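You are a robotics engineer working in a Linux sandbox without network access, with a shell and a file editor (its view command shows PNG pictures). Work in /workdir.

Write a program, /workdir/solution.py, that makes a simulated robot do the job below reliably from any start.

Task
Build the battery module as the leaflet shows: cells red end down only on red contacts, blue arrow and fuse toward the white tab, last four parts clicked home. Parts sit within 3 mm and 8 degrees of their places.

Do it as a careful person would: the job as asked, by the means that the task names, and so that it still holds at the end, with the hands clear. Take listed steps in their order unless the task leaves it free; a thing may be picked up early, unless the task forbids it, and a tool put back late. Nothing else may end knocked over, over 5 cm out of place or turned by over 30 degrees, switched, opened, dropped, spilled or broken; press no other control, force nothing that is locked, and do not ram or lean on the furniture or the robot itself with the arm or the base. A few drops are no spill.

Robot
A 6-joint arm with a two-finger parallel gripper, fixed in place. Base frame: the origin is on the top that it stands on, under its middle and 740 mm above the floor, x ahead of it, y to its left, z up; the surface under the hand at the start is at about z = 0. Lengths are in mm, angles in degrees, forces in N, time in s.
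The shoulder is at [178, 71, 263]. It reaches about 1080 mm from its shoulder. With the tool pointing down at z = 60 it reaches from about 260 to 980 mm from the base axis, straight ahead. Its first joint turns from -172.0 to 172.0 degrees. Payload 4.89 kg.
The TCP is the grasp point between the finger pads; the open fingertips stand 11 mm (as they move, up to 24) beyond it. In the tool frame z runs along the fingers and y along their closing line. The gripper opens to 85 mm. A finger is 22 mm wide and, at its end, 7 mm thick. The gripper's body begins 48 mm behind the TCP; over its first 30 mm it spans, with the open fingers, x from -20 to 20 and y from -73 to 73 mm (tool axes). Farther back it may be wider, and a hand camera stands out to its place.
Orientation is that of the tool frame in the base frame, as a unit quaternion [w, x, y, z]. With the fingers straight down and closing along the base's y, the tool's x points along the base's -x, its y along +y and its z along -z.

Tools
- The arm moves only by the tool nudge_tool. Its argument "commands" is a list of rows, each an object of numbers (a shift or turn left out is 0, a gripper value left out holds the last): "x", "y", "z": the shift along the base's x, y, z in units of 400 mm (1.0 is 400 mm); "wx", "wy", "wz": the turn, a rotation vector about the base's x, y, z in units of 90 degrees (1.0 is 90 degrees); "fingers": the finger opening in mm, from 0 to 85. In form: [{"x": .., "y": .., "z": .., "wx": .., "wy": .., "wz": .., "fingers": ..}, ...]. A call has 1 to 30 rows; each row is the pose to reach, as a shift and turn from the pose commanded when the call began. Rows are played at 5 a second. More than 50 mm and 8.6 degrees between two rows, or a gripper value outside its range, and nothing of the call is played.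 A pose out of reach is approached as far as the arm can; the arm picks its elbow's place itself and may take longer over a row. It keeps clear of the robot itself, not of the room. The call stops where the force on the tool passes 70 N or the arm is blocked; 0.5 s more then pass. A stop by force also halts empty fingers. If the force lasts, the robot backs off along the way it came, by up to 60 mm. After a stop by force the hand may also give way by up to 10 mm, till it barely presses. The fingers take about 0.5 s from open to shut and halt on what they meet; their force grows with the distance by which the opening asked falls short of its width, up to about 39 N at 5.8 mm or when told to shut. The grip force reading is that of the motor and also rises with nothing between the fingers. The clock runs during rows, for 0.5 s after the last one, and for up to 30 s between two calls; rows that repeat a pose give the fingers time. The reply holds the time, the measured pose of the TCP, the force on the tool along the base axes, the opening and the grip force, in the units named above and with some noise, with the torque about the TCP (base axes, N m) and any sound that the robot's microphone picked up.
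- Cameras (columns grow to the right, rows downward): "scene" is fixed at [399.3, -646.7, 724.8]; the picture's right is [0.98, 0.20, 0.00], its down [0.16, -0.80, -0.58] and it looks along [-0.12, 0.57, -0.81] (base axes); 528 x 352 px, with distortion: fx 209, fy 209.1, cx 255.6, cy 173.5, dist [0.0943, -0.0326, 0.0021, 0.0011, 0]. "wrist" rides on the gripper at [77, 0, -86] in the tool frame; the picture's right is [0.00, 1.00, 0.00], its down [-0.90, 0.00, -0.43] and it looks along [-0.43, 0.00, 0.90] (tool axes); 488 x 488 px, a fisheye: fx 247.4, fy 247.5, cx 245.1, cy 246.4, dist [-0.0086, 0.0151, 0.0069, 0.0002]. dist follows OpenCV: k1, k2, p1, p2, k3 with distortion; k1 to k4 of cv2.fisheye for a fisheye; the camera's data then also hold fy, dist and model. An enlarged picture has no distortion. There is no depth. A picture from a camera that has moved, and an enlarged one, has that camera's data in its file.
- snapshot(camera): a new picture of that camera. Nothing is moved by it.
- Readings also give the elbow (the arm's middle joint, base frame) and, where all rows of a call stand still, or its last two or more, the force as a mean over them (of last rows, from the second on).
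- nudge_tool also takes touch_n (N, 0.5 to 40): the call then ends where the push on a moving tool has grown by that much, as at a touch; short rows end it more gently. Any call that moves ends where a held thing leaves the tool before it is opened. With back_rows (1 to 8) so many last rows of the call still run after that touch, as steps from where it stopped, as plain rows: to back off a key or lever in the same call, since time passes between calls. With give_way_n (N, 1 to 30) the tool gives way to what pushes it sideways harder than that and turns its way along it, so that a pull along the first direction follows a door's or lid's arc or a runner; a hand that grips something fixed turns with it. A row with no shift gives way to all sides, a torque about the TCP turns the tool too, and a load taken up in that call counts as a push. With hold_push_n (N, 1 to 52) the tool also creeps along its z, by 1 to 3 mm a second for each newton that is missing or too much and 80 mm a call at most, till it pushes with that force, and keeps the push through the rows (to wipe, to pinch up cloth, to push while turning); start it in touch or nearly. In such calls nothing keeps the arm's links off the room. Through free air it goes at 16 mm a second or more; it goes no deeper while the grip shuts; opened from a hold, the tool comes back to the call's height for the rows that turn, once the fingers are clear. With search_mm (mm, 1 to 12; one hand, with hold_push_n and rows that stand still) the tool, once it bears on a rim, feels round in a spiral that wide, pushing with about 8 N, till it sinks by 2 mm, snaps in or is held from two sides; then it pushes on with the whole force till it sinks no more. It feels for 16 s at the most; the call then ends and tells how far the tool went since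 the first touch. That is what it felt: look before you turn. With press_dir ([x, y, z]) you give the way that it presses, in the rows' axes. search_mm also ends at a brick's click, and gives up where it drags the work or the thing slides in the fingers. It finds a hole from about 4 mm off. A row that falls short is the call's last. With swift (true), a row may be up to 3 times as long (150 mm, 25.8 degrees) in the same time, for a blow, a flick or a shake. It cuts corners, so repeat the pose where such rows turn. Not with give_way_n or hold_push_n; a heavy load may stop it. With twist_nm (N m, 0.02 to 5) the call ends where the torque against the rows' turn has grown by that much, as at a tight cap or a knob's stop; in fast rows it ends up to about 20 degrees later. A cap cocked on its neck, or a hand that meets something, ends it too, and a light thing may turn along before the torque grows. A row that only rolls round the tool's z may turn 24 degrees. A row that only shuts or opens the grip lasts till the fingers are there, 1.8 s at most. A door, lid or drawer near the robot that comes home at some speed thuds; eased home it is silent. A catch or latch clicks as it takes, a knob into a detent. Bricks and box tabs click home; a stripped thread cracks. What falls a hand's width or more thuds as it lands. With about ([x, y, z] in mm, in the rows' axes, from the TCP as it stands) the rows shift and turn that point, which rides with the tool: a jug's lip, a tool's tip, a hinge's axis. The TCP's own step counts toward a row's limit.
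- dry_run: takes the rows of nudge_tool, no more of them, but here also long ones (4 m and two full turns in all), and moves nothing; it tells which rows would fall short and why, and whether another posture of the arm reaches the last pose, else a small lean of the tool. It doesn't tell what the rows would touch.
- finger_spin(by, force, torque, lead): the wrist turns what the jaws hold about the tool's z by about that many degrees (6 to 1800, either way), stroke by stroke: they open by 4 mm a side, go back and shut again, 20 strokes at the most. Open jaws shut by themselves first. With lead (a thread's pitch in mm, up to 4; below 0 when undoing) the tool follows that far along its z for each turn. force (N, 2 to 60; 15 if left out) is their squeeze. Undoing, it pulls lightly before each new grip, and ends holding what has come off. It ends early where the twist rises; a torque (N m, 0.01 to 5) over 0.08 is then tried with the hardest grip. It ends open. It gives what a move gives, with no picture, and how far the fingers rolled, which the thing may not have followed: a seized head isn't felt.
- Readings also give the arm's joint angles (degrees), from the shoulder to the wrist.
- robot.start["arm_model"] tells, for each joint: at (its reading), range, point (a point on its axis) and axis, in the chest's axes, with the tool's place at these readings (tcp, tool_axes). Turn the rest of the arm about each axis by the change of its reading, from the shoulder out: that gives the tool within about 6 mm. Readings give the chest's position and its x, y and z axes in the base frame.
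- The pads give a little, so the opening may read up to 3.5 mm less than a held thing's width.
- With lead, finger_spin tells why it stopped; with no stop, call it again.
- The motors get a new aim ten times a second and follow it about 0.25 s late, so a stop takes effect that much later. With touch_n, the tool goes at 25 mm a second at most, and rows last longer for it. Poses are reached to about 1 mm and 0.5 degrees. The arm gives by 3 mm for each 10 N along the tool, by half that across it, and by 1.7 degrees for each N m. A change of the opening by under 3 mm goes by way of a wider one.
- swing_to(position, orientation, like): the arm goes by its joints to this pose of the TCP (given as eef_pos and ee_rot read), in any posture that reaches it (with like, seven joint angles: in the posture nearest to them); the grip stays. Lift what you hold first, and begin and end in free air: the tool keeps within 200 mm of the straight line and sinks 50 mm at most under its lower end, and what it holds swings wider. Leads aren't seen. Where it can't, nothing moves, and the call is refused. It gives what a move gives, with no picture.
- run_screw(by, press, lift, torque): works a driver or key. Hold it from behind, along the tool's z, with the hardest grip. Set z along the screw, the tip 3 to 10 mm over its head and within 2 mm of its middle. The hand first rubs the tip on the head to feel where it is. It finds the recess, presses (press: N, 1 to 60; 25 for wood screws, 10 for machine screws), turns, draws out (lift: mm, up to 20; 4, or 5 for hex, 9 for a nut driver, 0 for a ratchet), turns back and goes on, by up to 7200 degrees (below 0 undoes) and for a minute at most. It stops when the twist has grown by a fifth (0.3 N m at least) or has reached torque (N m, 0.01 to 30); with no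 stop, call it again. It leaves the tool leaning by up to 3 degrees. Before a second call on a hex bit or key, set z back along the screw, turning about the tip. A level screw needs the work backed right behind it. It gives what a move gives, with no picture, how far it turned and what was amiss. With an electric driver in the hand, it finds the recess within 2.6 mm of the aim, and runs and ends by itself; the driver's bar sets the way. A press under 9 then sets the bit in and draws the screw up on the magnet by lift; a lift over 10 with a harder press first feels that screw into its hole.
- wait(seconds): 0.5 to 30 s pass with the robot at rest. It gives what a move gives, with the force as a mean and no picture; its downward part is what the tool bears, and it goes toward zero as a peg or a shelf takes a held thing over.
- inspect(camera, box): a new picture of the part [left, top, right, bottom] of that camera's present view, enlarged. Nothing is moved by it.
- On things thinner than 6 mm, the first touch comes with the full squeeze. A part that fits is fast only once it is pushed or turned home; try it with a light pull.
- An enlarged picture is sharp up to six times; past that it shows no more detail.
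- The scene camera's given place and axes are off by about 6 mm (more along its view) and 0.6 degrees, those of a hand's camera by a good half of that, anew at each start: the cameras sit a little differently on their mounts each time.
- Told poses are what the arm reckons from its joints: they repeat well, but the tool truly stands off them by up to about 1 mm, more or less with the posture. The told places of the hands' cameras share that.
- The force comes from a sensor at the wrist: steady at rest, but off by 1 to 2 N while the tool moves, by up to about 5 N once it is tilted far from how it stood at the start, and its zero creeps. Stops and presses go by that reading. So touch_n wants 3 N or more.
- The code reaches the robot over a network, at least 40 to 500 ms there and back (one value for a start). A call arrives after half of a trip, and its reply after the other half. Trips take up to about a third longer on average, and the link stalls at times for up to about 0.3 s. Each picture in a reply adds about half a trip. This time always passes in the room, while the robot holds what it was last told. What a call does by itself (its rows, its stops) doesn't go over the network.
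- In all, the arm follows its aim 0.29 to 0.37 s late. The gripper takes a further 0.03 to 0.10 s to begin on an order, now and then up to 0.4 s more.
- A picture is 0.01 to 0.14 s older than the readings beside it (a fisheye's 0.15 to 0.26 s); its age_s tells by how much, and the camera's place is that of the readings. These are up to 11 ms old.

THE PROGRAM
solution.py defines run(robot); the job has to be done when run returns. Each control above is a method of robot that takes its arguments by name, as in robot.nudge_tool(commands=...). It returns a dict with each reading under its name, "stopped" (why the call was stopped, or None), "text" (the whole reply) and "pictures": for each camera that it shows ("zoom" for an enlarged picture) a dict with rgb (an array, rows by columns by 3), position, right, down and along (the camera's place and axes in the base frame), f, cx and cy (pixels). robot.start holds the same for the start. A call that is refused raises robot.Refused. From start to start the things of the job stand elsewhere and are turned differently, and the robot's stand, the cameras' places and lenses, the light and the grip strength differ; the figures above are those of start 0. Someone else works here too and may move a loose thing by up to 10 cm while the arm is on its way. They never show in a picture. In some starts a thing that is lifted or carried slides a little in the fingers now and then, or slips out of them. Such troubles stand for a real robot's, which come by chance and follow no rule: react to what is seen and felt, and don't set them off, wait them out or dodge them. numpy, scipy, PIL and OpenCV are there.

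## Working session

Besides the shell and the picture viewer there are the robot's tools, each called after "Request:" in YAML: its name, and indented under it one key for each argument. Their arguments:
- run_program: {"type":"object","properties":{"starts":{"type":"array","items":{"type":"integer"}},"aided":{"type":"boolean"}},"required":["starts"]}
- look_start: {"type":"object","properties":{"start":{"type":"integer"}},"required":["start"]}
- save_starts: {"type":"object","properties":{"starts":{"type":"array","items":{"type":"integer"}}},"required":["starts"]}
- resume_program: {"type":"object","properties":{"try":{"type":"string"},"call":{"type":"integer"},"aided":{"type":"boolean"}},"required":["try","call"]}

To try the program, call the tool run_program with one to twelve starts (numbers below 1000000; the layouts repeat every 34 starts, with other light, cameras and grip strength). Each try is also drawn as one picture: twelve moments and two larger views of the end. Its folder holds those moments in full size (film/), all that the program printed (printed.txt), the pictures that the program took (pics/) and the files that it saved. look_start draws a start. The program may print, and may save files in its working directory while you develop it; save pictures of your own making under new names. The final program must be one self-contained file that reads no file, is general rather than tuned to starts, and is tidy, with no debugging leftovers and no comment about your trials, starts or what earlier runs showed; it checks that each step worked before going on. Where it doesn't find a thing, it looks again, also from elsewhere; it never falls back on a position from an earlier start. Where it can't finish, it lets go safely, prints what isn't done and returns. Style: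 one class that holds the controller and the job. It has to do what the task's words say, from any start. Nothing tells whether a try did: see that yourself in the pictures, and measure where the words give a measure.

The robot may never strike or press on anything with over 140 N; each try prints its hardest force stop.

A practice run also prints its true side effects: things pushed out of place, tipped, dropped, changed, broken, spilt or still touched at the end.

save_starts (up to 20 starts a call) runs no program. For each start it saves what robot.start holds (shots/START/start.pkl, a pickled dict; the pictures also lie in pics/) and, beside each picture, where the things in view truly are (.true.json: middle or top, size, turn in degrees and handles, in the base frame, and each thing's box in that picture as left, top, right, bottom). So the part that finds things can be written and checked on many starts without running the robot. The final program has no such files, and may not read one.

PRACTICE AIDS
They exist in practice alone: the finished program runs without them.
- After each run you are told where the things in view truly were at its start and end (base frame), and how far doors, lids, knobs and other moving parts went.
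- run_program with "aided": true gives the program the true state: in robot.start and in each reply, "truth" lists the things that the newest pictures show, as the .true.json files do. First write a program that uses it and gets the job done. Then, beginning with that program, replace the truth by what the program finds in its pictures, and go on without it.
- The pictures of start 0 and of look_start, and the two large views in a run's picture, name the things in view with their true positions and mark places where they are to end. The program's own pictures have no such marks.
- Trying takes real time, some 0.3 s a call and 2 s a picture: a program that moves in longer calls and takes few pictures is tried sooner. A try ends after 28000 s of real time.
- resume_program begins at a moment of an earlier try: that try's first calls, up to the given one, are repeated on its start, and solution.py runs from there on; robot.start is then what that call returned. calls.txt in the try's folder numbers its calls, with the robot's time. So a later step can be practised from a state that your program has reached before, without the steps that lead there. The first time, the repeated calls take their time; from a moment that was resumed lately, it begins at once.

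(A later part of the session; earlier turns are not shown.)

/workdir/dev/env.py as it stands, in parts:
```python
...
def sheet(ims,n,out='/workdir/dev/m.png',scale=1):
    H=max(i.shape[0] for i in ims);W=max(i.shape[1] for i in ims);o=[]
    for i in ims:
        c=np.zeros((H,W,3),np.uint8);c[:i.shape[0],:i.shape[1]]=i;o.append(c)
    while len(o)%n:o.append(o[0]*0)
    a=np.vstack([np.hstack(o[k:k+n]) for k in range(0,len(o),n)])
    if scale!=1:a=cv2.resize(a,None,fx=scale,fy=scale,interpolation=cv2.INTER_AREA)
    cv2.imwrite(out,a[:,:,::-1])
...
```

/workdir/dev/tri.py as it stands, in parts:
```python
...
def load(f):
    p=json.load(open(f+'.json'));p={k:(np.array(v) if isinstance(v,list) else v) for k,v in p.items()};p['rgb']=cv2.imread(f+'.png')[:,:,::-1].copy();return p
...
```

```bash
cd /workdir; ls; ls dev runs; cat dev/p1_geo.py dev/p2_shapes.py dev/p3_fit.py
```

```text
dev
pics
runs
shots
solution.py
start0
dev:
E0.npy
env.py
lib0.py
m.png
m2.png
mont.py
p1_geo.py
p2_shapes.py
p3_fit.py
p5_arm.py
p6_motion.py
sheet.py
sheet0.png
sheet1.png
sheet2.png
t_collect.py
tri.py

runs:
002_start1
004_start8
005_start0
006_start0
007_start0
008_start100
008_start101
009_start9
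010_start35
010_start48
"""Builds the battery module of the leaflet with one arm and its hand camera.

Lengths are in mm, angles in degrees.  A pose is a 4 x 4 matrix.  A part's own frame has its
origin under its middle, z up and x toward the white tab, as the part sits in the module.
"""
import itertools
from types import SimpleNamespace as Record

import cv2
import numpy as np
from scipy import ndimage
from scipy.spatial.transform import Rotation


# ---------------------------------------------------------------- poses

def shift(x=0.0, y=0.0, z=0.0):
    pose = np.eye(4)
    pose[:3, 3] = x, y, z
    return pose


def turn(x=0.0, y=0.0, z=0.0):
    """The pose of a rotation vector."""
    pose = np.eye(4)
    pose[:3, :3] = cv2.Rodrigues(np.radians([x, y, z]))[0]
    return pose


def rotation_vector(pose):
    return Rotation.from_matrix(pose[:3, :3]).as_rotvec(degrees=True)


def inverse(pose):
    back = np.eye(4)
    back[:3, :3] = pose[:3, :3].T
    back[:3, 3] = -pose[:3, :3].T @ pose[:3, 3]
    return back


def carry(pose, points):
    return np.asarray(points, float) @ pose[:3, :3].T + pose[:3, 3]


def unit(vectors):
    return vectors / np.maximum(np.linalg.norm(vectors, axis=-1, keepdims=True), 1e-9)


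def bearing(vector):
    return float(np.degrees(np.arctan2(vector[1], vector[0])))


def wrap(angle):
    return (angle + 180.0) % 360.0 - 180.0


def polar(radius, angle):
    return radius * np.array([np.cos(np.radians(angle)), np.sin(np.radians(angle))])


def standing(x, y, z=0.0, yaw=0.0):
    return shift(x, y, z) @ turn(z=yaw)


def hand(x, y, z, yaw, lean=0.0):
    """A tool pose whose camera faces along yaw; a lean above 0 lowers the camera's side."""
    return standing(x, y, z, yaw) @ turn(y=180.0 - lean)


def spot(pose):
    return pose[:3, 3].copy()


def apart(a, b):
    """The distance between two poses, seen from above."""
    return float(np.linalg.norm(a[:2, 3] - b[:2, 3]))


def tilt(pose):
    return float(np.degrees(np.arccos(np.clip(pose[2, 2], -1.0, 1.0))))


def upright(pose):
    """The pose with its z set plumb by the least turn."""
    axis = unit(np.cross(pose[:3, 2], [0.0, 0.0, 1.0]))
    level = turn(*(axis * tilt(pose))) @ pose
    level[:3, 3] = pose[:3, 3]
    return level


# ---------------------------------------------------------------- the parts, as convex solids and flat marks

def circle(radius, z, at=(0, 0), corners=36):
    return np.array([[*(polar(radius, a) + at), z] for a in np.linspace(0, 360, corners, endpoint=False)])


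def rectangle(x0, x1, y0, y1, z):
    return np.array([[x0, y0, z], [x1, y0, z], [x1, y1, z], [x0, y1, z]], float)


def prism(lower, top, drawn=True):
    upper = lower * [1, 1, 0] + [0, 0, top]
    sides = unit(np.roll(lower, -1, axis=0) - lower)[:, [1, 0, 2]] * [1, -1, 0]
    low, high = lower.min(axis=0), upper.max(axis=0)
    return Record(lower=lower, upper=upper, round=len(lower) > 4, drawn=drawn,
                  middle=(low + high) / 2, half=(high - low) / 2,
                  normals=np.vstack([sides, [0, 0, 1], [0, 0, -1]]),
                  offsets=np.append(np.sum(sides * lower, axis=1), [top, -lower[0, 2]]))


def disc(radius, z0, z1, at=(0, 0), drawn=True):
    return prism(circle(radius, z0, at, 36 if radius > 6 else 12), z1, drawn)


def block(x0, x1, y0, y1, z0, z1, drawn=True):
    return prism(rectangle(x0, x1, y0, y1, z0), z1, drawn)


def shape_of(solids, marks=(), spacing=2.0):
    return Record(solids=solids, marks=marks, spacing=spacing, height=max(s.upper[0, 2] for s in solids))


def distance(solids, points):
    """From each point to the nearest of the solids; below 0 inside."""
    nearest = np.full(points.shape[:-1], np.inf)
    for solid in solids:
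        off = np.abs(points - solid.middle)
        if solid.round:
            off = np.stack([np.hypot(off[..., 0], off[..., 1]), off[..., 2]], axis=-1) - solid.half[1:]
        else:
            off = off - solid.half
        nearest = np.minimum(nearest, np.linalg.norm(np.maximum(off, 0), axis=-1) + np.minimum(off.max(axis=-1), 0))
    return nearest


CONTACT_Z, RIM_Z, PITCH, RACK_Z = 16.5, 22.0, 27.0, 6.0
POCKETS = [polar(PITCH, angle) for angle in range(0, 360, 60)] + [np.zeros(2)]

SHAPES = {
    "base": shape_of([disc(43, 8, CONTACT_Z, drawn=False)]
                     + [disc(4.7, CONTACT_Z, 35, polar(35.7, a), False) for a in range(30, 360, 60)]
                     + [disc(2.0, CONTACT_Z, 31, polar(15.6, a), False) for a in range(30, 360, 60)],
                     [circle(10.5, CONTACT_Z, at) for at in POCKETS]),
    "fixture": shape_of([block(-70, 70, -70, 70, 0, 8), block(-56, 56, -14, 14, 8, 24), block(-14, 14, -56, 56, 8, 24),
                         disc(43, 8, 36)]),
    "cell": shape_of([disc(13, 0, 50), disc(13, 50, 65)]),
    "bus plate": shape_of([disc(40, 6, 10), block(-4, 4, -7, 7, 10, 52)],
                          [np.array([[30.5, -7, 10.2], [39.5, 0, 10.2], [30.5, 7, 10.2]])]
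                          + [carry(turn(z=a), rectangle(-20.2, 20.2, 18.4, 28.4, 10.2)) for a in (0, 120, 240)], 3.0),
    "sleeve": shape_of([disc(16, 0, 26)], [circle(9.0, 26)]),
    "board": shape_of([disc(38.5, 0, 3), block(18, 32, -16.7, 16.7, 3, 17), block(-31.5, -18.5, -13.3, 13.3, 3, 20)],
                      [rectangle(-4.4, 4.4, -7.4, 7.4, 3), rectangle(23.6, 26.4, -13.3, 13.3, 17)], 2.5),
    "cap": shape_of([disc(12.5, 0, 18)]),
    "fuse": shape_of([block(-4.5, 4.5, -14.5, 14.5, 12, 33), block(-0.8, 0.8, -12.6, -5, 0, 12),
                      block(-0.8, 0.8, 5, 12.6, 0, 12)], spacing=1.2),
    "case": shape_of([disc(43, 0, 136)], [circle(41, 136)], 4.0),
    "lid": shape_of([disc(40.6, 0, 11, drawn=False), disc(43, 11, 14)],
                    [circle(38, 14), rectangle(-2.6, 2.6, -36, 36, 14)], 3.0),
}


# ---------------------------------------------------------------- pictures

def camera_pose(picture):
    axes = np.column_stack([picture["right"], picture["down"], picture["along"]])
    pose = shift(*picture["position"])
    pose[:3, :3] = Rotation.from_matrix(axes).as_matrix()
    return pose


def make_view(picture, mount_error=np.eye(4)):
    return Record(rgb=np.asarray(picture["rgb"]), pose=camera_pose(picture) @ mount_error,
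                  focal=np.array([picture["f"], picture.get("fy", picture["f"])]),
                  centre=np.array([picture["cx"], picture["cy"]]),
                  dist=picture.get("dist"), fisheye=picture.get("model") == "fisheye", slopes={})


def to_pixels(view, points):
    """Pixels of points given in the camera's own frame."""
    side, depth = points[..., :2], points[..., 2:]
    if view.fisheye:
        off = np.linalg.norm(side, axis=-1, keepdims=True)
        angle = np.arctan2(off, depth)
        flat = side / np.maximum(off, 1e-9) * angle * np.polyval([*view.dist[::-1], 1.0], angle ** 2)
    else:
        flat = side / np.maximum(depth, 1e-3)
        if view.dist is not None:
            square = np.sum(flat ** 2, axis=-1, keepdims=True)
            flat = flat * (1.0 + view.dist[0] * np.minimum(square, 2.0) + view.dist[1] * np.minimum(square, 2.0) ** 2)
    return flat * view.focal + view.centre


def project(view, points):
    return to_pixels(view, carry(inverse(view.pose), points))


def sample(image, pixels):
    """The image's values at the pixels; zero outside of it."""
    flat = np.clip(pixels, -9.0, 9999.0).reshape(-1, 2).astype(np.float32)
    grid = np.zeros((-(-len(flat) // 1000) * 1000, 2), np.float32)
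    grid[:len(flat)] = flat
    values = cv2.remap(image, grid.reshape(-1, 1000, 2), None, cv2.INTER_LINEAR)
    return values.reshape(len(grid), -1)[:len(flat)].reshape(pixels.shape[:-1] + image.shape[2:])


def within(view, pixels, margin=3):
    return np.all((pixels > margin) & (pixels < np.array(view.rgb.shape[1::-1]) - 1 - margin), axis=-1)


def slopes(view, blur):
    """The colour structure tensor (xx, xy, yy) of a picture, blurred by so many pixels."""
    blur = round(max(blur, 1.3) * 2) / 2
    if blur not in view.slopes:
        rgb = (view.rgb.astype(np.float32) / 255.0) ** 0.75
        colours = np.dstack([rgb.mean(axis=2), rgb[..., 0] - rgb[..., 1], rgb[..., 2] - rgb[..., 1]])
        colours = cv2.GaussianBlur(colours, (0, 0), blur) * float(2.5 * np.hypot(blur, 1.0) / 8.0)
        dx, dy = cv2.Sobel(colours, cv2.CV_32F, 1, 0), cv2.Sobel(colours, cv2.CV_32F, 0, 1)
        view.slopes[blur] = np.dstack([(dx * dx).sum(2), (dx * dy).sum(2), (dy * dy).sum(2)]).astype(np.float32)
    return view.slopes[blur]


def contrast(tensor, pixels, normals):
    """The size of the colour step across the given normals, less the step along them."""
    t = sample(tensor, pixels)
    x, y = normals[..., 0], normals[..., 1]
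    return np.sqrt(np.maximum((t[..., 0] - t[..., 2]) * (x * x - y * y) + 4 * t[..., 1] * x * y, 0.0))


# ---------------------------------------------------------------- fitting shapes to edges

def blocked(solid, points, eye):
    """Whether the convex solid lies between each point and the eye."""
    start, end = points @ solid.normals.T - solid.offsets + 0.15, solid.normals @ eye - solid.offsets + 0.15
    with np.errstate(divide="ignore", invalid="ignore"):
        cut = start / (start - end)
    enter = np.where(start > 0, np.where(end < 0, cut, np.inf), 0.0).max(axis=1)
    leave = np.where((start <= 0) & (end > 0), cut, 1.0).min(axis=1)
    return enter < leave


def along_lines(starts, ends, spacing):
    counts = np.maximum(np.round(np.linalg.norm(ends - starts, axis=1) / spacing), 1).astype(int)
    line = np.repeat(np.arange(len(starts)), counts)
    share = np.concatenate([(np.arange(n) + 0.5) / n for n in counts])[:, None]
    return starts[line] + share * (ends - starts)[line], unit(ends - starts)[line]


def visible_edges(shape, eye, screens=()):
    """Points and directions on the shape's edges that the eye sees, all in the shape's frame.

    screens are (pose, solids) of other things that may hide them.
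    """
    starts, ends = [], []
    for solid in shape.solids:
        if solid.drawn:
            facing = solid.normals @ eye > solid.offsets
            sides, top, bottom = facing[:-2], facing[-2], facing[-1]
            corners = sides != np.roll(sides, 1) if solid.round else sides | np.roll(sides, 1)
            for ring, shown in ((solid.upper, sides | top), (solid.lower, sides | bottom)):
                starts.append(ring[shown])
                ends.append(np.roll(ring, -1, axis=0)[shown])
            if solid.upper[0, 2] - solid.lower[0, 2] > 4:
                starts.append(solid.lower[corners])
                ends.append(solid.upper[corners])
    for mark in shape.marks:
        starts.append(mark)
        ends.append(np.roll(mark, -1, axis=0))
    points, directions = along_lines(np.vstack(starts), np.vstack(ends), shape.spacing)
    seen = np.ones(len(points), bool)
    for pose, solids in ((np.eye(4), shape.solids), *screens):
        back = inverse(pose)
        for solid in solids:
            seen &= ~blocked(solid, carry(back, points), carry(back, eye))
    return points[seen], directions[seen]


def outline(view, shape, pose, screens=()):
    """The shape's edge points in a picture: in its frame, as pixels, their normals, and pixels per mm."""
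    back = inverse(pose)
    points, directions = visible_edges(shape, carry(back, spot(view.pose)), [(back @ p, s) for p, s in screens])
    pixels = project(view, carry(pose, points))
    run = project(view, carry(pose, points + 0.1 * directions)) - pixels
    scale = view.focal[0] / np.linalg.norm(carry(pose, [0, 0, shape.height / 2]) - spot(view.pose))
    keep = within(view, pixels) & (np.linalg.norm(run, axis=1) > 0.02 * scale)
    return points[keep], pixels[keep], unit(run[keep])[:, ::-1] * [1, -1], scale


def nearest_edges(view, pixels, normals, reach, blur):
    """How far along each normal the best edge lies, in pixels, and how clear it is (0 to 1)."""
    steps = np.linspace(-reach, reach, 21)
    profile = contrast(slopes(view, blur), pixels[:, None] + steps[:, None] * normals[:, None], normals[:, None])
    inner = profile[:, 1:-1]
    peaks = (inner >= profile[:, :-2]) & (inner > profile[:, 2:])
    merit = peaks * inner / (inner + 0.08) * np.exp(-(steps[1:-1] / reach) ** 2)
    best, rows = merit.argmax(axis=1) + 1, np.arange(len(pixels))
    low, mid, high = (profile[rows, best + k] for k in (-1, 0, 1))
    fine = np.clip(0.5 * (high - low) / np.maximum(2 * mid - low - high, 1e-6), -0.5, 0.5)
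    return steps[best] + fine * (steps[1] - steps[0]), peaks[rows, best - 1] * mid ** 2 / (mid ** 2 + 0.04 ** 2)


def align(views, shape, arrange, spread, reaches, screens=()):
    """Least squares of the shape's edges over some numbers that are zero give or take spread.

    arrange(numbers) gives the shape's pose and the cameras' poses.  Returns the numbers and the
    share of the edge points that have an edge of the picture on them.
    """
    spread = np.asarray(spread, float)
    free, numbers, support = np.flatnonzero(spread), np.zeros(len(spread)), 0.0
    for reach in reaches:
        pose, cameras = arrange(numbers)
        targets = []
        for view, camera in zip(views, cameras):
            moved = Record(**{**vars(view), "pose": camera})
            points, pixels, normals, scale = outline(moved, shape, pose, [*screens, *getattr(view, "screens", ())])
            if len(points) < 8:
                return numbers, 0.0
            offset, clear = nearest_edges(view, pixels, normals, max(reach * scale, 3.0), 0.15 * reach * scale)
            targets.append((view, points, pixels + offset[:, None] * normals, normals / scale, clear))

        def misses(trial):
            pose, cameras = arrange(trial)
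            return np.concatenate([np.sum((to_pixels(view, carry(inverse(camera) @ pose, points)) - goal) * normals, 1)
                                   for (view, points, goal, normals, _), camera in zip(targets, cameras)])

        clear = np.concatenate([target[4] for target in targets])
        miss = misses(numbers)
        jacobian = np.column_stack([(misses(numbers + 0.01 * np.eye(len(spread))[k]) - miss) / 0.01 for k in free])
        step, prior = np.zeros(len(free)), np.diag(spread[free] ** -2.0)
        for width in (0.6, 0.4, 0.25, 0.2):
            weight = clear / (1 + ((miss + jacobian @ step) / (width * reach)) ** 2) ** 2 / (0.25 + 0.25 * reach) ** 2
            weighted = jacobian.T * weight
            step = -np.linalg.solve(weighted @ jacobian + prior, weighted @ miss + prior @ numbers[free])
        numbers[free] += step
        support = float(np.mean(clear * (np.abs(miss + jacobian @ step) < 0.45)))
    return numbers, support


def fit(views, shape, guess, spread, frame=None, reaches=(3, 2, 1.2, 0.8, 0.8), screens=()):
    """The pose near the guess that suits the edges best, and its support.

    spread says how far the shape may be shifted and turned along and about the frame's axes.
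    """
    frame = shift(*spot(guess)) if frame is None else frame
    held = inverse(frame) @ guess
    cameras = [view.pose for view in views]

    def arrange(numbers):
        return frame @ shift(*numbers[:3]) @ turn(*numbers[3:]) @ held, cameras

    numbers, support = align(views, shape, arrange, spread, reaches, screens)
    return arrange(numbers)[0], support


def scan(views, shape, poses, span, step, screens=()):
    """The best of the poses, each tried on a level grid of shifts."""
    ticks = np.arange(-span, span + step / 2, step)
    shifts = np.array([(x, y, 0.0) for x in ticks for y in ticks])
    best = (-1.0, poses[0])
    for pose in poses:
        score = np.zeros(len(shifts))
        for view in views:
            points, _, normals, scale = outline(view, shape, pose, [*screens, *getattr(view, "screens", ())])
            if len(points):
                pixels = project(view, carry(pose, points) + shifts[:, None])
                size = contrast(slopes(view, 0.6 * step * scale), pixels, normals)
                score += np.mean(size / (size + 0.1), axis=1)
        if score.max() > best[0]:
            best = (score.max(), shift(*shifts[score.argmax()]) @ pose)
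    return best[1]
```

```bash
cd /workdir; cat dev/p5_arm.py dev/p6_motion.py dev/t_collect.py dev/env.py
```

```text
# ---------------------------------------------------------------- the arm and the hand, as balls

SHOULDER = np.array([60.0, 0.0, 263.0])
UPPER_ARM, FOREARM, WRIST_SIDE, WRIST_LINK, TOOL_LENGTH = 425.0, 392.0, 134.0, 100.0, 242.0
ROLL_LIMIT = 170.0
STAND = [block(-148, 148, -175, 175, 70, 100), disc(95, 0, 100), disc(75, 100, 335, SHOULDER[:2])]
MAST = [disc(30, 100, 1200, (-105, -140))]
OPEN = 85.0


def tip_length(opening):
    """How far the fingertips stand beyond the TCP."""
    return float(np.interp(opening, [0, 14, 26, 40, 60, 85], [24.1, 24.4, 23.9, 22.6, 18.8, 10.7]))


def finger_solids(opening):
    tip, inner = tip_length(opening), max(opening, 0.0) / 2
    parts = ((11.5, inner - 0.3, inner + 9, tip - 38, tip + 0.5), (14, inner + 3, inner + 32, tip - 60, tip - 24))
    return [block(-w, w, *sorted((side * y0, side * y1)), z0, z1) for w, y0, y1, z0, z1 in parts for side in (1, -1)] \
        + [block(-21, 21, -74, 74, -150, -47)]


def hand_balls(opening):
    """Rows of x, y, z, radius and the room that the ball should have, in the tool's frame."""
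    tip, inner = tip_length(opening), opening / 2
    finger = [(x, inner + 3.6, tip - back, 3.6, 3) for x in (-7.6, 0, 7.6) for back in (3.6, 12, 20)]
    finger += [(x, inner + 8, tip - 30, 8, 4) for x in (-5, 5)]
    finger += [(0, inner + 18, tip - 46, 14, 5), (0, inner / 2 + 38, -64, 16, 8), (0, inner / 3 + 10, -58, 20, 8)]
    body = [(0, 0, z, 40, 12) for z in (-100, -130, -165, -200)]
    cameras = [(84, 0, -98, 23, 12), (55, 0, -110, 14, 12), (-52, 0, -90, 26, 12)]
    return np.array(finger + [(x, -y, z, r, room) for x, y, z, r, room in finger] + body + cameras, float)


def posture(poses):
    """For a stack of tool poses: whether the arm reaches each, the last joint's angle and the links' balls."""
    ahead = poses[:, :3, 2]
    wrist = poses[:, :3, 3] - TOOL_LENGTH * ahead
    out = wrist - SHOULDER
    radius = np.hypot(out[:, 0], out[:, 1])
    swing = np.arctan2(out[:, 1], out[:, 0]) - np.arcsin(np.minimum(WRIST_SIDE / np.maximum(radius, 1.0), 1.0))
    side = np.column_stack([-np.sin(swing), np.cos(swing), np.zeros(len(poses))])
    link = unit(np.cross(ahead, side))
    bend = wrist - WRIST_LINK * link
    chord = bend - WRIST_SIDE * side - SHOULDER
    span = np.linalg.norm(chord, axis=1, keepdims=True)
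    along = (UPPER_ARM ** 2 - FOREARM ** 2 + span ** 2) / (2 * span)
    across = np.sqrt(np.maximum(UPPER_ARM ** 2 - along ** 2, 0.0))
    elbow = SHOULDER + along * unit(chord) + across * np.cross(unit(chord), side)
    facing = -poses[:, :3, 0]
    roll = np.degrees(np.arctan2(-np.sum(np.cross(facing, link) * ahead, axis=1), np.sum(facing * link, axis=1)))
    reached = (span[:, 0] > 170) & (span[:, 0] < UPPER_ARM + FOREARM - 8) & (radius > WRIST_SIDE + 60)
    centres = [wrist, wrist - 50 * link, bend, bend - 65 * side, bend - 130 * side]
    centres += [elbow + share * (SHOULDER + chord - elbow) for share in np.linspace(0, 0.85, 6)]
    radii = [52, 46, 52, 50, 56] + [60] + [46] * 5
    return reached & (np.abs(roll) < ROLL_LIMIT), roll, np.stack(centres, axis=1), np.array(radii, float)


def leaning(pose):
    """A tool pose as the rotation vector that leans it from straight down, and its yaw before that."""
    lean = unit(np.cross([0.0, 0.0, -1.0], pose[:3, 2])) * (180.0 - tilt(pose))
    return lean, bearing(-(turn(*-lean) @ pose)[:3, 0])


def straight(start, goal, step=45.0, step_turn=8.0):
    """The poses after start on the direct way to the goal."""
    move, twist = spot(goal) - spot(start), rotation_vector(goal @ inverse(start))
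    count = max(1, int(np.ceil(max(np.linalg.norm(move) / step, np.linalg.norm(twist) / step_turn))))
    poses = []
    for share in np.arange(1, count + 1) / count:
        poses.append(turn(*(twist * share)) @ start)
        poses[-1][:3, 3] = spot(start) + move * share
    return poses


def swing_round(start, goal, bulge):
    """The poses after start on a way round the first joint that keeps the last joint within its range."""
    ends = []
    for pose, roll in zip((start, goal), posture(np.array([start, goal]))[1]):
        out, (lean, yaw) = spot(pose) - SHOULDER, leaning(pose)
        azimuth = bearing(out)
        plain_yaw = azimuth - 15.0 - roll
        ends.append(np.array([np.hypot(out[0], out[1]), azimuth, pose[2, 3], plain_yaw + wrap(yaw - plain_yaw), *lean]))
    change = ends[1] - ends[0]
    length = np.linalg.norm([abs(change[0]) + 3 * bulge, np.radians(change[1]) * (max(ends[0][0], ends[1][0]) + bulge),
                             change[2]])
    count = max(1, int(np.ceil(max(length / 45.0, np.linalg.norm(change[3:]) / 7.5))))
    poses = []
    for share in np.arange(1, count + 1) / count:
        radius, azimuth, z, yaw, *lean = ends[0] + change * share
        place = SHOULDER[:2] + polar(radius + bulge * np.sin(np.pi * share), azimuth)
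        poses.append(shift(*place, z) @ turn(*lean) @ hand(0, 0, 0, yaw))
    return poses


def rows_between(start, poses):
    """The rows of nudge_tool for these poses, with the turn carried on past half a circle."""
    rows, before = [], np.zeros(3)
    for pose in poses:
        twist = rotation_vector(pose @ inverse(start))
        before = min(twist, twist - 360.0 * unit(twist), key=lambda option: np.linalg.norm(option - before))
        values = np.append((spot(pose) - spot(start)) / 400.0, before / 90.0)
        rows.append(dict(zip(("x", "y", "z", "wx", "wy", "wz"), map(float, values))))
    return rows


class ModuleBuilder:
    """The controller and the job.  A step that goes wrong raises RuntimeError and is tried anew."""

    def __init__(self, robot):
        self.robot = robot
        self.reading = robot.start
        self.aim = self.tool
        self.opening = OPEN
        self.lens = make_view(robot.start["pictures"]["wrist"])
        self.mount = inverse(self.tool) @ self.lens.pose
        self.mount_error = np.eye(4)
        self.table_colour = None
        self.base = None
        self.fixed = []
        self.things = []
        self.built = []
        self.held = None
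        self.sounds = ""

    # ------------------------------------------------------------ readings and plain moves

    @property
    def tool(self):
        w, x, y, z = self.reading["ee_rot"]
        pose = shift(*self.reading["eef_pos"])
        pose[:3, :3] = Rotation.from_quat([x, y, z, w]).as_matrix()
        return pose

    @property
    def force(self):
        return np.array(self.reading["wrist_force"])

    @property
    def gap(self):
        return self.reading["finger_gap"]

    def play(self, poses, **options):
        """Moves through poses that lie a row apart.  Returns whether the last one was reached."""
        for first in range(0, len(poses), 30):
            part = poses[first:first + 30]
            rows = [{**row, "fingers": float(self.opening)} for row in rows_between(self.aim, part)]
            self.reading = self.robot.nudge_tool(commands=rows, **options)
            self.sounds += " " + str(self.reading.get("sound", ""))
            cut = bool(self.reading["stopped"]) or "out of reach" in self.reading["text"]
            self.aim = self.tool if cut else part[-1]
            if cut:
                return False
        return True

    def arrive(self, poses):
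        """Plays a way through free air.  It ends with a short row, which the arm meets most exactly, and a rest."""
        goal, before = poses[-1], ([self.aim] + poses)[-2]
        back = spot(before) - spot(goal)
        last = shift(*(3.0 * unit(back) if np.linalg.norm(back) > 3.0 else (0, 0, 3.0))) @ goal
        if not self.play(poses[:-1] + [last, goal, goal]):
            raise RuntimeError(f"the arm did not get there ({self.reading['stopped'] or 'out of reach'})")
        if np.linalg.norm(self.force) < 6:
            self.aim = self.tool

    def move(self, goal, step=45.0):
        self.arrive(straight(self.aim, goal, step))

    def feel(self, goal, push=5.0, step=5.0):
        """Moves slowly toward the goal.  Returns whether it touched something on the way."""
        return not self.play(straight(self.aim, goal, step), touch_n=push)

    def set_fingers(self, opening):
        self.opening = min(opening, OPEN)
        self.play([self.aim] * 3)

    # ------------------------------------------------------------ planning ways

    def obstacles(self, but=None):
        things = [thing for thing in self.fixed + self.things + self.built if thing is not but]
        return [(thing.pose, thing.solids) for thing in things] + [(np.eye(4), STAND + MAST)]

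    def room(self, poses, opening, load=None, but=None):
        """For each tool pose, the least clearance as a share of what it should be: 1 is enough."""
        poses = np.array(poses)
        reached, _, links, radii = posture(poses)
        balls = hand_balls(opening)
        off_table = balls[:, 4] > 3
        if load is not None:
            balls, off_table = np.vstack([balls, load]), np.append(off_table, np.zeros(len(load), bool))
        centres = np.concatenate([np.einsum("nij,bj->nbi", poses[:, :3, :3], balls[:, :3]) + poses[:, None, :3, 3],
                                  links], axis=1)
        gaps = np.where(np.append(off_table, np.ones(len(radii), bool)), centres[..., 2], np.inf)
        for pose, solids in self.obstacles(but):
            local = carry(inverse(pose), centres)
            near = np.linalg.norm(local, axis=-1) < 130 + max(np.linalg.norm(np.abs(s.middle) + s.half) for s in solids)
            gaps[near] = np.minimum(gaps[near], distance(solids, local[near]))
        share = (gaps - np.append(balls[:, 3], radii)) / np.append(balls[:, 4], np.full(len(radii), 20.0))
        return np.where(reached, np.minimum(share.min(axis=1), 3.0), -9.0)

    def load_balls(self):
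        """The rims of the held part, as rows like those of hand_balls."""
        if self.held is None:
            return None
        rims = np.vstack([ring[::3 if s.round else 1] for s in self.held.solids for ring in (s.lower, s.upper)])
        return np.column_stack([carry(self.held.in_hand, rims), np.tile([3.0, 12.0], (len(rims), 1))])

    def in_reach(self, poses):
        picks = np.unique(np.linspace(0, len(poses) - 1, 30).round().astype(int))
        reply = self.robot.dry_run(commands=rows_between(self.aim, [poses[k] for k in picks]))
        return "fall short" not in reply["text"]

    def way_to(self, goal):
        """The lowest clear way: back along the fingers, round the first joint, and in along the fingers."""
        start, load = self.aim, self.load_balls()
        opening = max(self.gap, 0.0) if self.held else self.opening
        needed = min(1.0, 0.9 * self.room([start, goal], opening, load).min() - 0.05)
        lowest, checks = min(start[2, 3], goal[2, 3]), 0
        for rise, bulge in sorted(itertools.product(range(0, 400, 40), (0, 80, 160)), key=lambda pair: pair[0] + pair[1]):
            up, over = (pose @ shift(z=min(lowest + rise - pose[2, 3], 400) / pose[2, 2]) if lowest + rise > pose[2, 3]
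                        else pose for pose in (start, goal))
            crossing = swing_round(up, over, bulge)
            way = (straight(start, up) if up is not start else []) + crossing \
                + (straight(over, goal) if over is not goal else [])
            fine = [pose for a, b in zip([start] + way, way) for pose in straight(a, b, 16.0)]
            if self.room(fine, opening, load).min() >= max(needed, -1.0) and \
                    self.room(crossing, opening, load).min() >= (needed if rise == 0 else 1.0):
                if self.in_reach(way):
                    return way
                checks += 1
                if checks == 6:
                    break
        return None

    def travel(self, goal):
        way = self.way_to(goal)
        if way is None:
            raise RuntimeError("there is no clear way")
        self.arrive(way)

    def travel_to_any(self, goals):
        """Goes to the first of the goals that a clear way leads to, and returns it."""
        opening = max(self.gap, 0.0) if self.held else self.opening
        rooms = self.room(goals, opening, self.load_balls())
        for goal in [goal for goal, room in zip(goals, rooms) if room >= 1][:8]:
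            way = self.way_to(goal)
            if way is not None:
                self.arrive(way)
                return goal
        raise RuntimeError("there is no clear way")

    def effort(self, goals):
        """How far the last joint has to turn for each goal."""
        rolls = posture(np.array([self.aim, *goals]))[1]
        return np.abs(rolls[1:] - rolls[0])

    # ------------------------------------------------------------ looking

    def snapshot(self):
        return make_view(self.robot.snapshot(camera="wrist")["pictures"]["wrist"], self.mount_error)

    def close_up(self, points, margin=8.0):
        """An enlarged picture of these points, with the hand as a screen before what lies behind it."""
        self.lens.pose = self.tool @ self.mount @ self.mount_error
        pixels = project(self.lens, points)
        nearest = np.linalg.norm(points - spot(self.lens.pose), axis=1).min()
        half = max(np.ptp(pixels, axis=0).max() / 2 + margin * self.lens.focal[0] / nearest, 30.0)
        size = np.array(self.lens.rgb.shape[1::-1])
        middle = np.clip((pixels.min(axis=0) + pixels.max(axis=0)) / 2, 40, size - 40)
        box = [*np.maximum(middle - half, 0), *np.minimum(middle + half, size)]
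        reply = self.robot.inspect(camera="wrist", box=[int(round(edge)) for edge in box])
        view = make_view(reply["pictures"]["zoom"], self.mount_error)
        view.screens = [(self.tool, finger_solids(self.gap))]
        return view

    def overview(self, place):
        """A wide picture from high above the place, or from as near to that as the arm gets."""
        middle = SHOULDER[:2] + polar(600, bearing(place - SHOULDER[:2]) * 0.8)
        goals = []
        for share in (0.0, 0.2, 0.4, 0.6):
            eye = place + share * (middle - place)
            yaws = range(0, 360, 30) if self.base is None else bearing(self.base[:3, 0]) + np.array([180, 0, 150, 210])
            ring = [hand(*(eye + polar(self.mount[0, 3], yaw)), 340, yaw) for yaw in yaws]
            goals += [ring[k] for k in np.argsort(self.effort(ring), kind="stable")] if self.base is None else ring
        self.travel_to_any(goals)
        return self.snapshot()

    def collect(self):
        import pickle
        T = list(self.robot.start['truth'])
        P = np.array([t['centre'][:2] for t in T if t['name'] != 'module leaflet'])
        self.move(shift(z=345 - self.aim[2, 3]) @ self.aim)
        out = []
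        def keep(r): out.append(r); T.extend(r['truth'])
        snap = self.robot.snapshot
        insp = self.robot.inspect
        class R:
            pass
        real = self.robot
        class Wrap:
            def __getattr__(s, k):
                f = getattr(real, k)
                if k in ('snapshot', 'inspect'):
                    def g(**kw):
                        r = f(**kw); keep(r); return r
                    return g
                return f
        self.robot = Wrap()
        self.overview(P.mean(0))
        b = [t for t in T if t['name'] == 'contact base']
        if not b:
            self.robot.inspect(camera='wrist', box=[190, 110, 300, 220]); out.pop(); b = [t for t in T if t['name'] == 'contact base']
        if not b:
            self.robot.inspect(camera='wrist', box=[170, 60, 320, 260]); out.pop(); b = [t for t in T if t['name'] == 'contact base']
        b = b[-1]
        self.base = standing(*b['centre'][:2], 0, b['yaw'] - 90) @ shift(-3.5)
        for y in (240, 0, -240):
            self.overview(carry(self.base, [0, y, 0])[:2])
        x, y = self.base[:2, 3]
        az = bearing(spot(self.base) - SHOULDER) - 15
        pts = carry(self.base, circle(43, 16))
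        for roll, z in ((135, 200), (45, 110), (-45, 200), (-135, 110)):
            self.travel(hand(x, y, 200, az - roll))
            if z < 200: self.move(hand(x, y, z, az - roll))
            self.close_up(pts)
            if z < 200: self.move(hand(x, y, 200, az - roll))
        print('err', spot(self.tool) - spot(hand(x, y, 200, az - roll)), 'roll', self.reading['joint angles'][-1])
        pickle.dump(dict(start=real.start, out=out, base=b), open('survey.pkl', 'wb'))


def run(robot):
    ModuleBuilder(robot).collect()
import json,pickle,glob,sys,time
for _f in ('p1_geo','p2_shapes','p3_fit','p5_arm'): exec(open(f'/workdir/dev/{_f}.py').read())
np.set_printoptions(precision=2,suppress=True,linewidth=160)
def loadpic(f):
    f=f[:-4] if f.endswith('.png') else f
    p=json.load(open(f+'.json'));p['rgb']=cv2.imread(f+'.png')[:,:,::-1].copy();return p
def draw(view,shape,pose,screens=(),img=None,col=(255,255,0)):
    a=view.rgb.copy() if img is None else img
    _,px,_,_=outline(view,shape,pose,[*screens,*getattr(view,'screens',())])
    for u in px: cv2.circle(a,(int(round(u[0]*16)),int(round(u[1]*16))),12,col,-1,cv2.LINE_AA,4)
    return a
def sheet(ims,n,out='/workdir/dev/m.png',scale=1):
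    H=max(i.shape[0] for i in ims);W=max(i.shape[1] for i in ims);o=[]
    for i in ims:
        c=np.zeros((H,W,3),np.uint8);c[:i.shape[0],:i.shape[1]]=i;o.append(c)
    while len(o)%n:o.append(o[0]*0)
    a=np.vstack([np.hstack(o[k:k+n]) for k in range(0,len(o),n)])
    if scale!=1:a=cv2.resize(a,None,fx=scale,fy=scale,interpolation=cv2.INTER_AREA)
    cv2.imwrite(out,a[:,:,::-1])
def rectify(view,pose,half,ppm=5):
    t=np.arange(-half*ppm,half*ppm+1)/ppm;X,Y=np.meshgrid(t,-t)
    return sample(view.rgb,project(view,carry(pose,np.dstack([X,Y,0*X]))))
def grid(a,half,ppm,step=10):
    a=a.copy()
    for k in range(-int(half//step)*step,int(half)+1,step):
        q=int(round((k+half)*ppm));a[q,::4]=(255,255,0) if k else (255,0,255);a[::4,q]=(255,255,0) if k else (255,0,255)
    return a
```

View /workdir/start0/pics/000_scene.png

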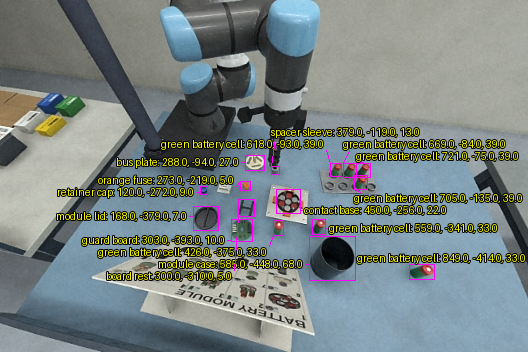

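```bash
cd /workdir; ls runs/010_start35 runs/010_start35/pics; python3 - <<'E'
exec(open('/workdir/dev/env.py').read())
ims=[]
for s in (35,48):
    d=pickle.load(open(f'runs/010_start{s}/survey.pkl','rb'))
    for r in d['out'][:4]:
        ims.append(list(r['pictures'].values())[0]['rgb'])
    print(d['out'][1].keys())
    print(d['out'][1]['text'])
    print(d['out'][1]['truth'][:3])
sheet(ims,4)
E
```

```text
runs/010_start35:
calls.txt
film
film.png
pics
printed.txt
solution.py
survey.pkl

runs/010_start35/pics:
000_scene.json
000_scene.png
000_wrist.json
000_wrist.png
004_wrist.json
004_wrist.png
014_wrist.json
014_wrist.png
018_wrist.json
018_wrist.png
021_wrist.json
021_wrist.png
025_zoom.json
025_zoom.png
030_zoom.json
030_zoom.png
035_zoom.json
035_zoom.png
040_zoom.json
040_zoom.png
dict_keys(['stopped', 'text', 'taken', 'truth', 'pictures'])
taken
[{'name': 'green battery cell', 'centre': [389.0, -804.0, 33.0], 'size': [26.0, 26.0, 65.0], 'yaw': -119.0, 'tilt': 0, 'foot_top_z': [0.0, 65.0]}, {'name': 'green battery cell', 'centre': [358.0, -662.0, 33.0], 'size': [26.0, 26.0, 65.0], 'yaw': 171.0, 'tilt': 0, 'foot_top_z': [0.0, 65.0]}, {'name': 'green battery cell', 'centre': [282.0, -746.0, 33.0], 'size': [26.0, 26.0, 65.0], 'yaw': 31.0, 'tilt': 0, 'foot_top_z': [0.0, 65.0]}]
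dict_keys(['stopped', 'text', 'taken', 'truth', 'pictures'])
taken
[{'name': 'green battery cell', 'centre': [798.0, -241.0, 33.0], 'size': [26.0, 26.0, 65.0], 'yaw': 157.0, 'tilt': 0, 'foot_top_z': [0.0, 65.0]}, {'name': 'green battery cell', 'centre': [676.0, -303.0, 39.0], 'size': [26.0, 26.0, 65.0], 'yaw': 143.0, 'tilt': 0, 'foot_top_z': [6.0, 71.0]}, {'name': 'green battery cell', 'centre': [644.0, -382.0, 33.0], 'size': [26.0, 26.0, 65.0], 'yaw': -24.0, 'tilt': 0, 'foot_top_z': [0.0, 65.0]}]
```

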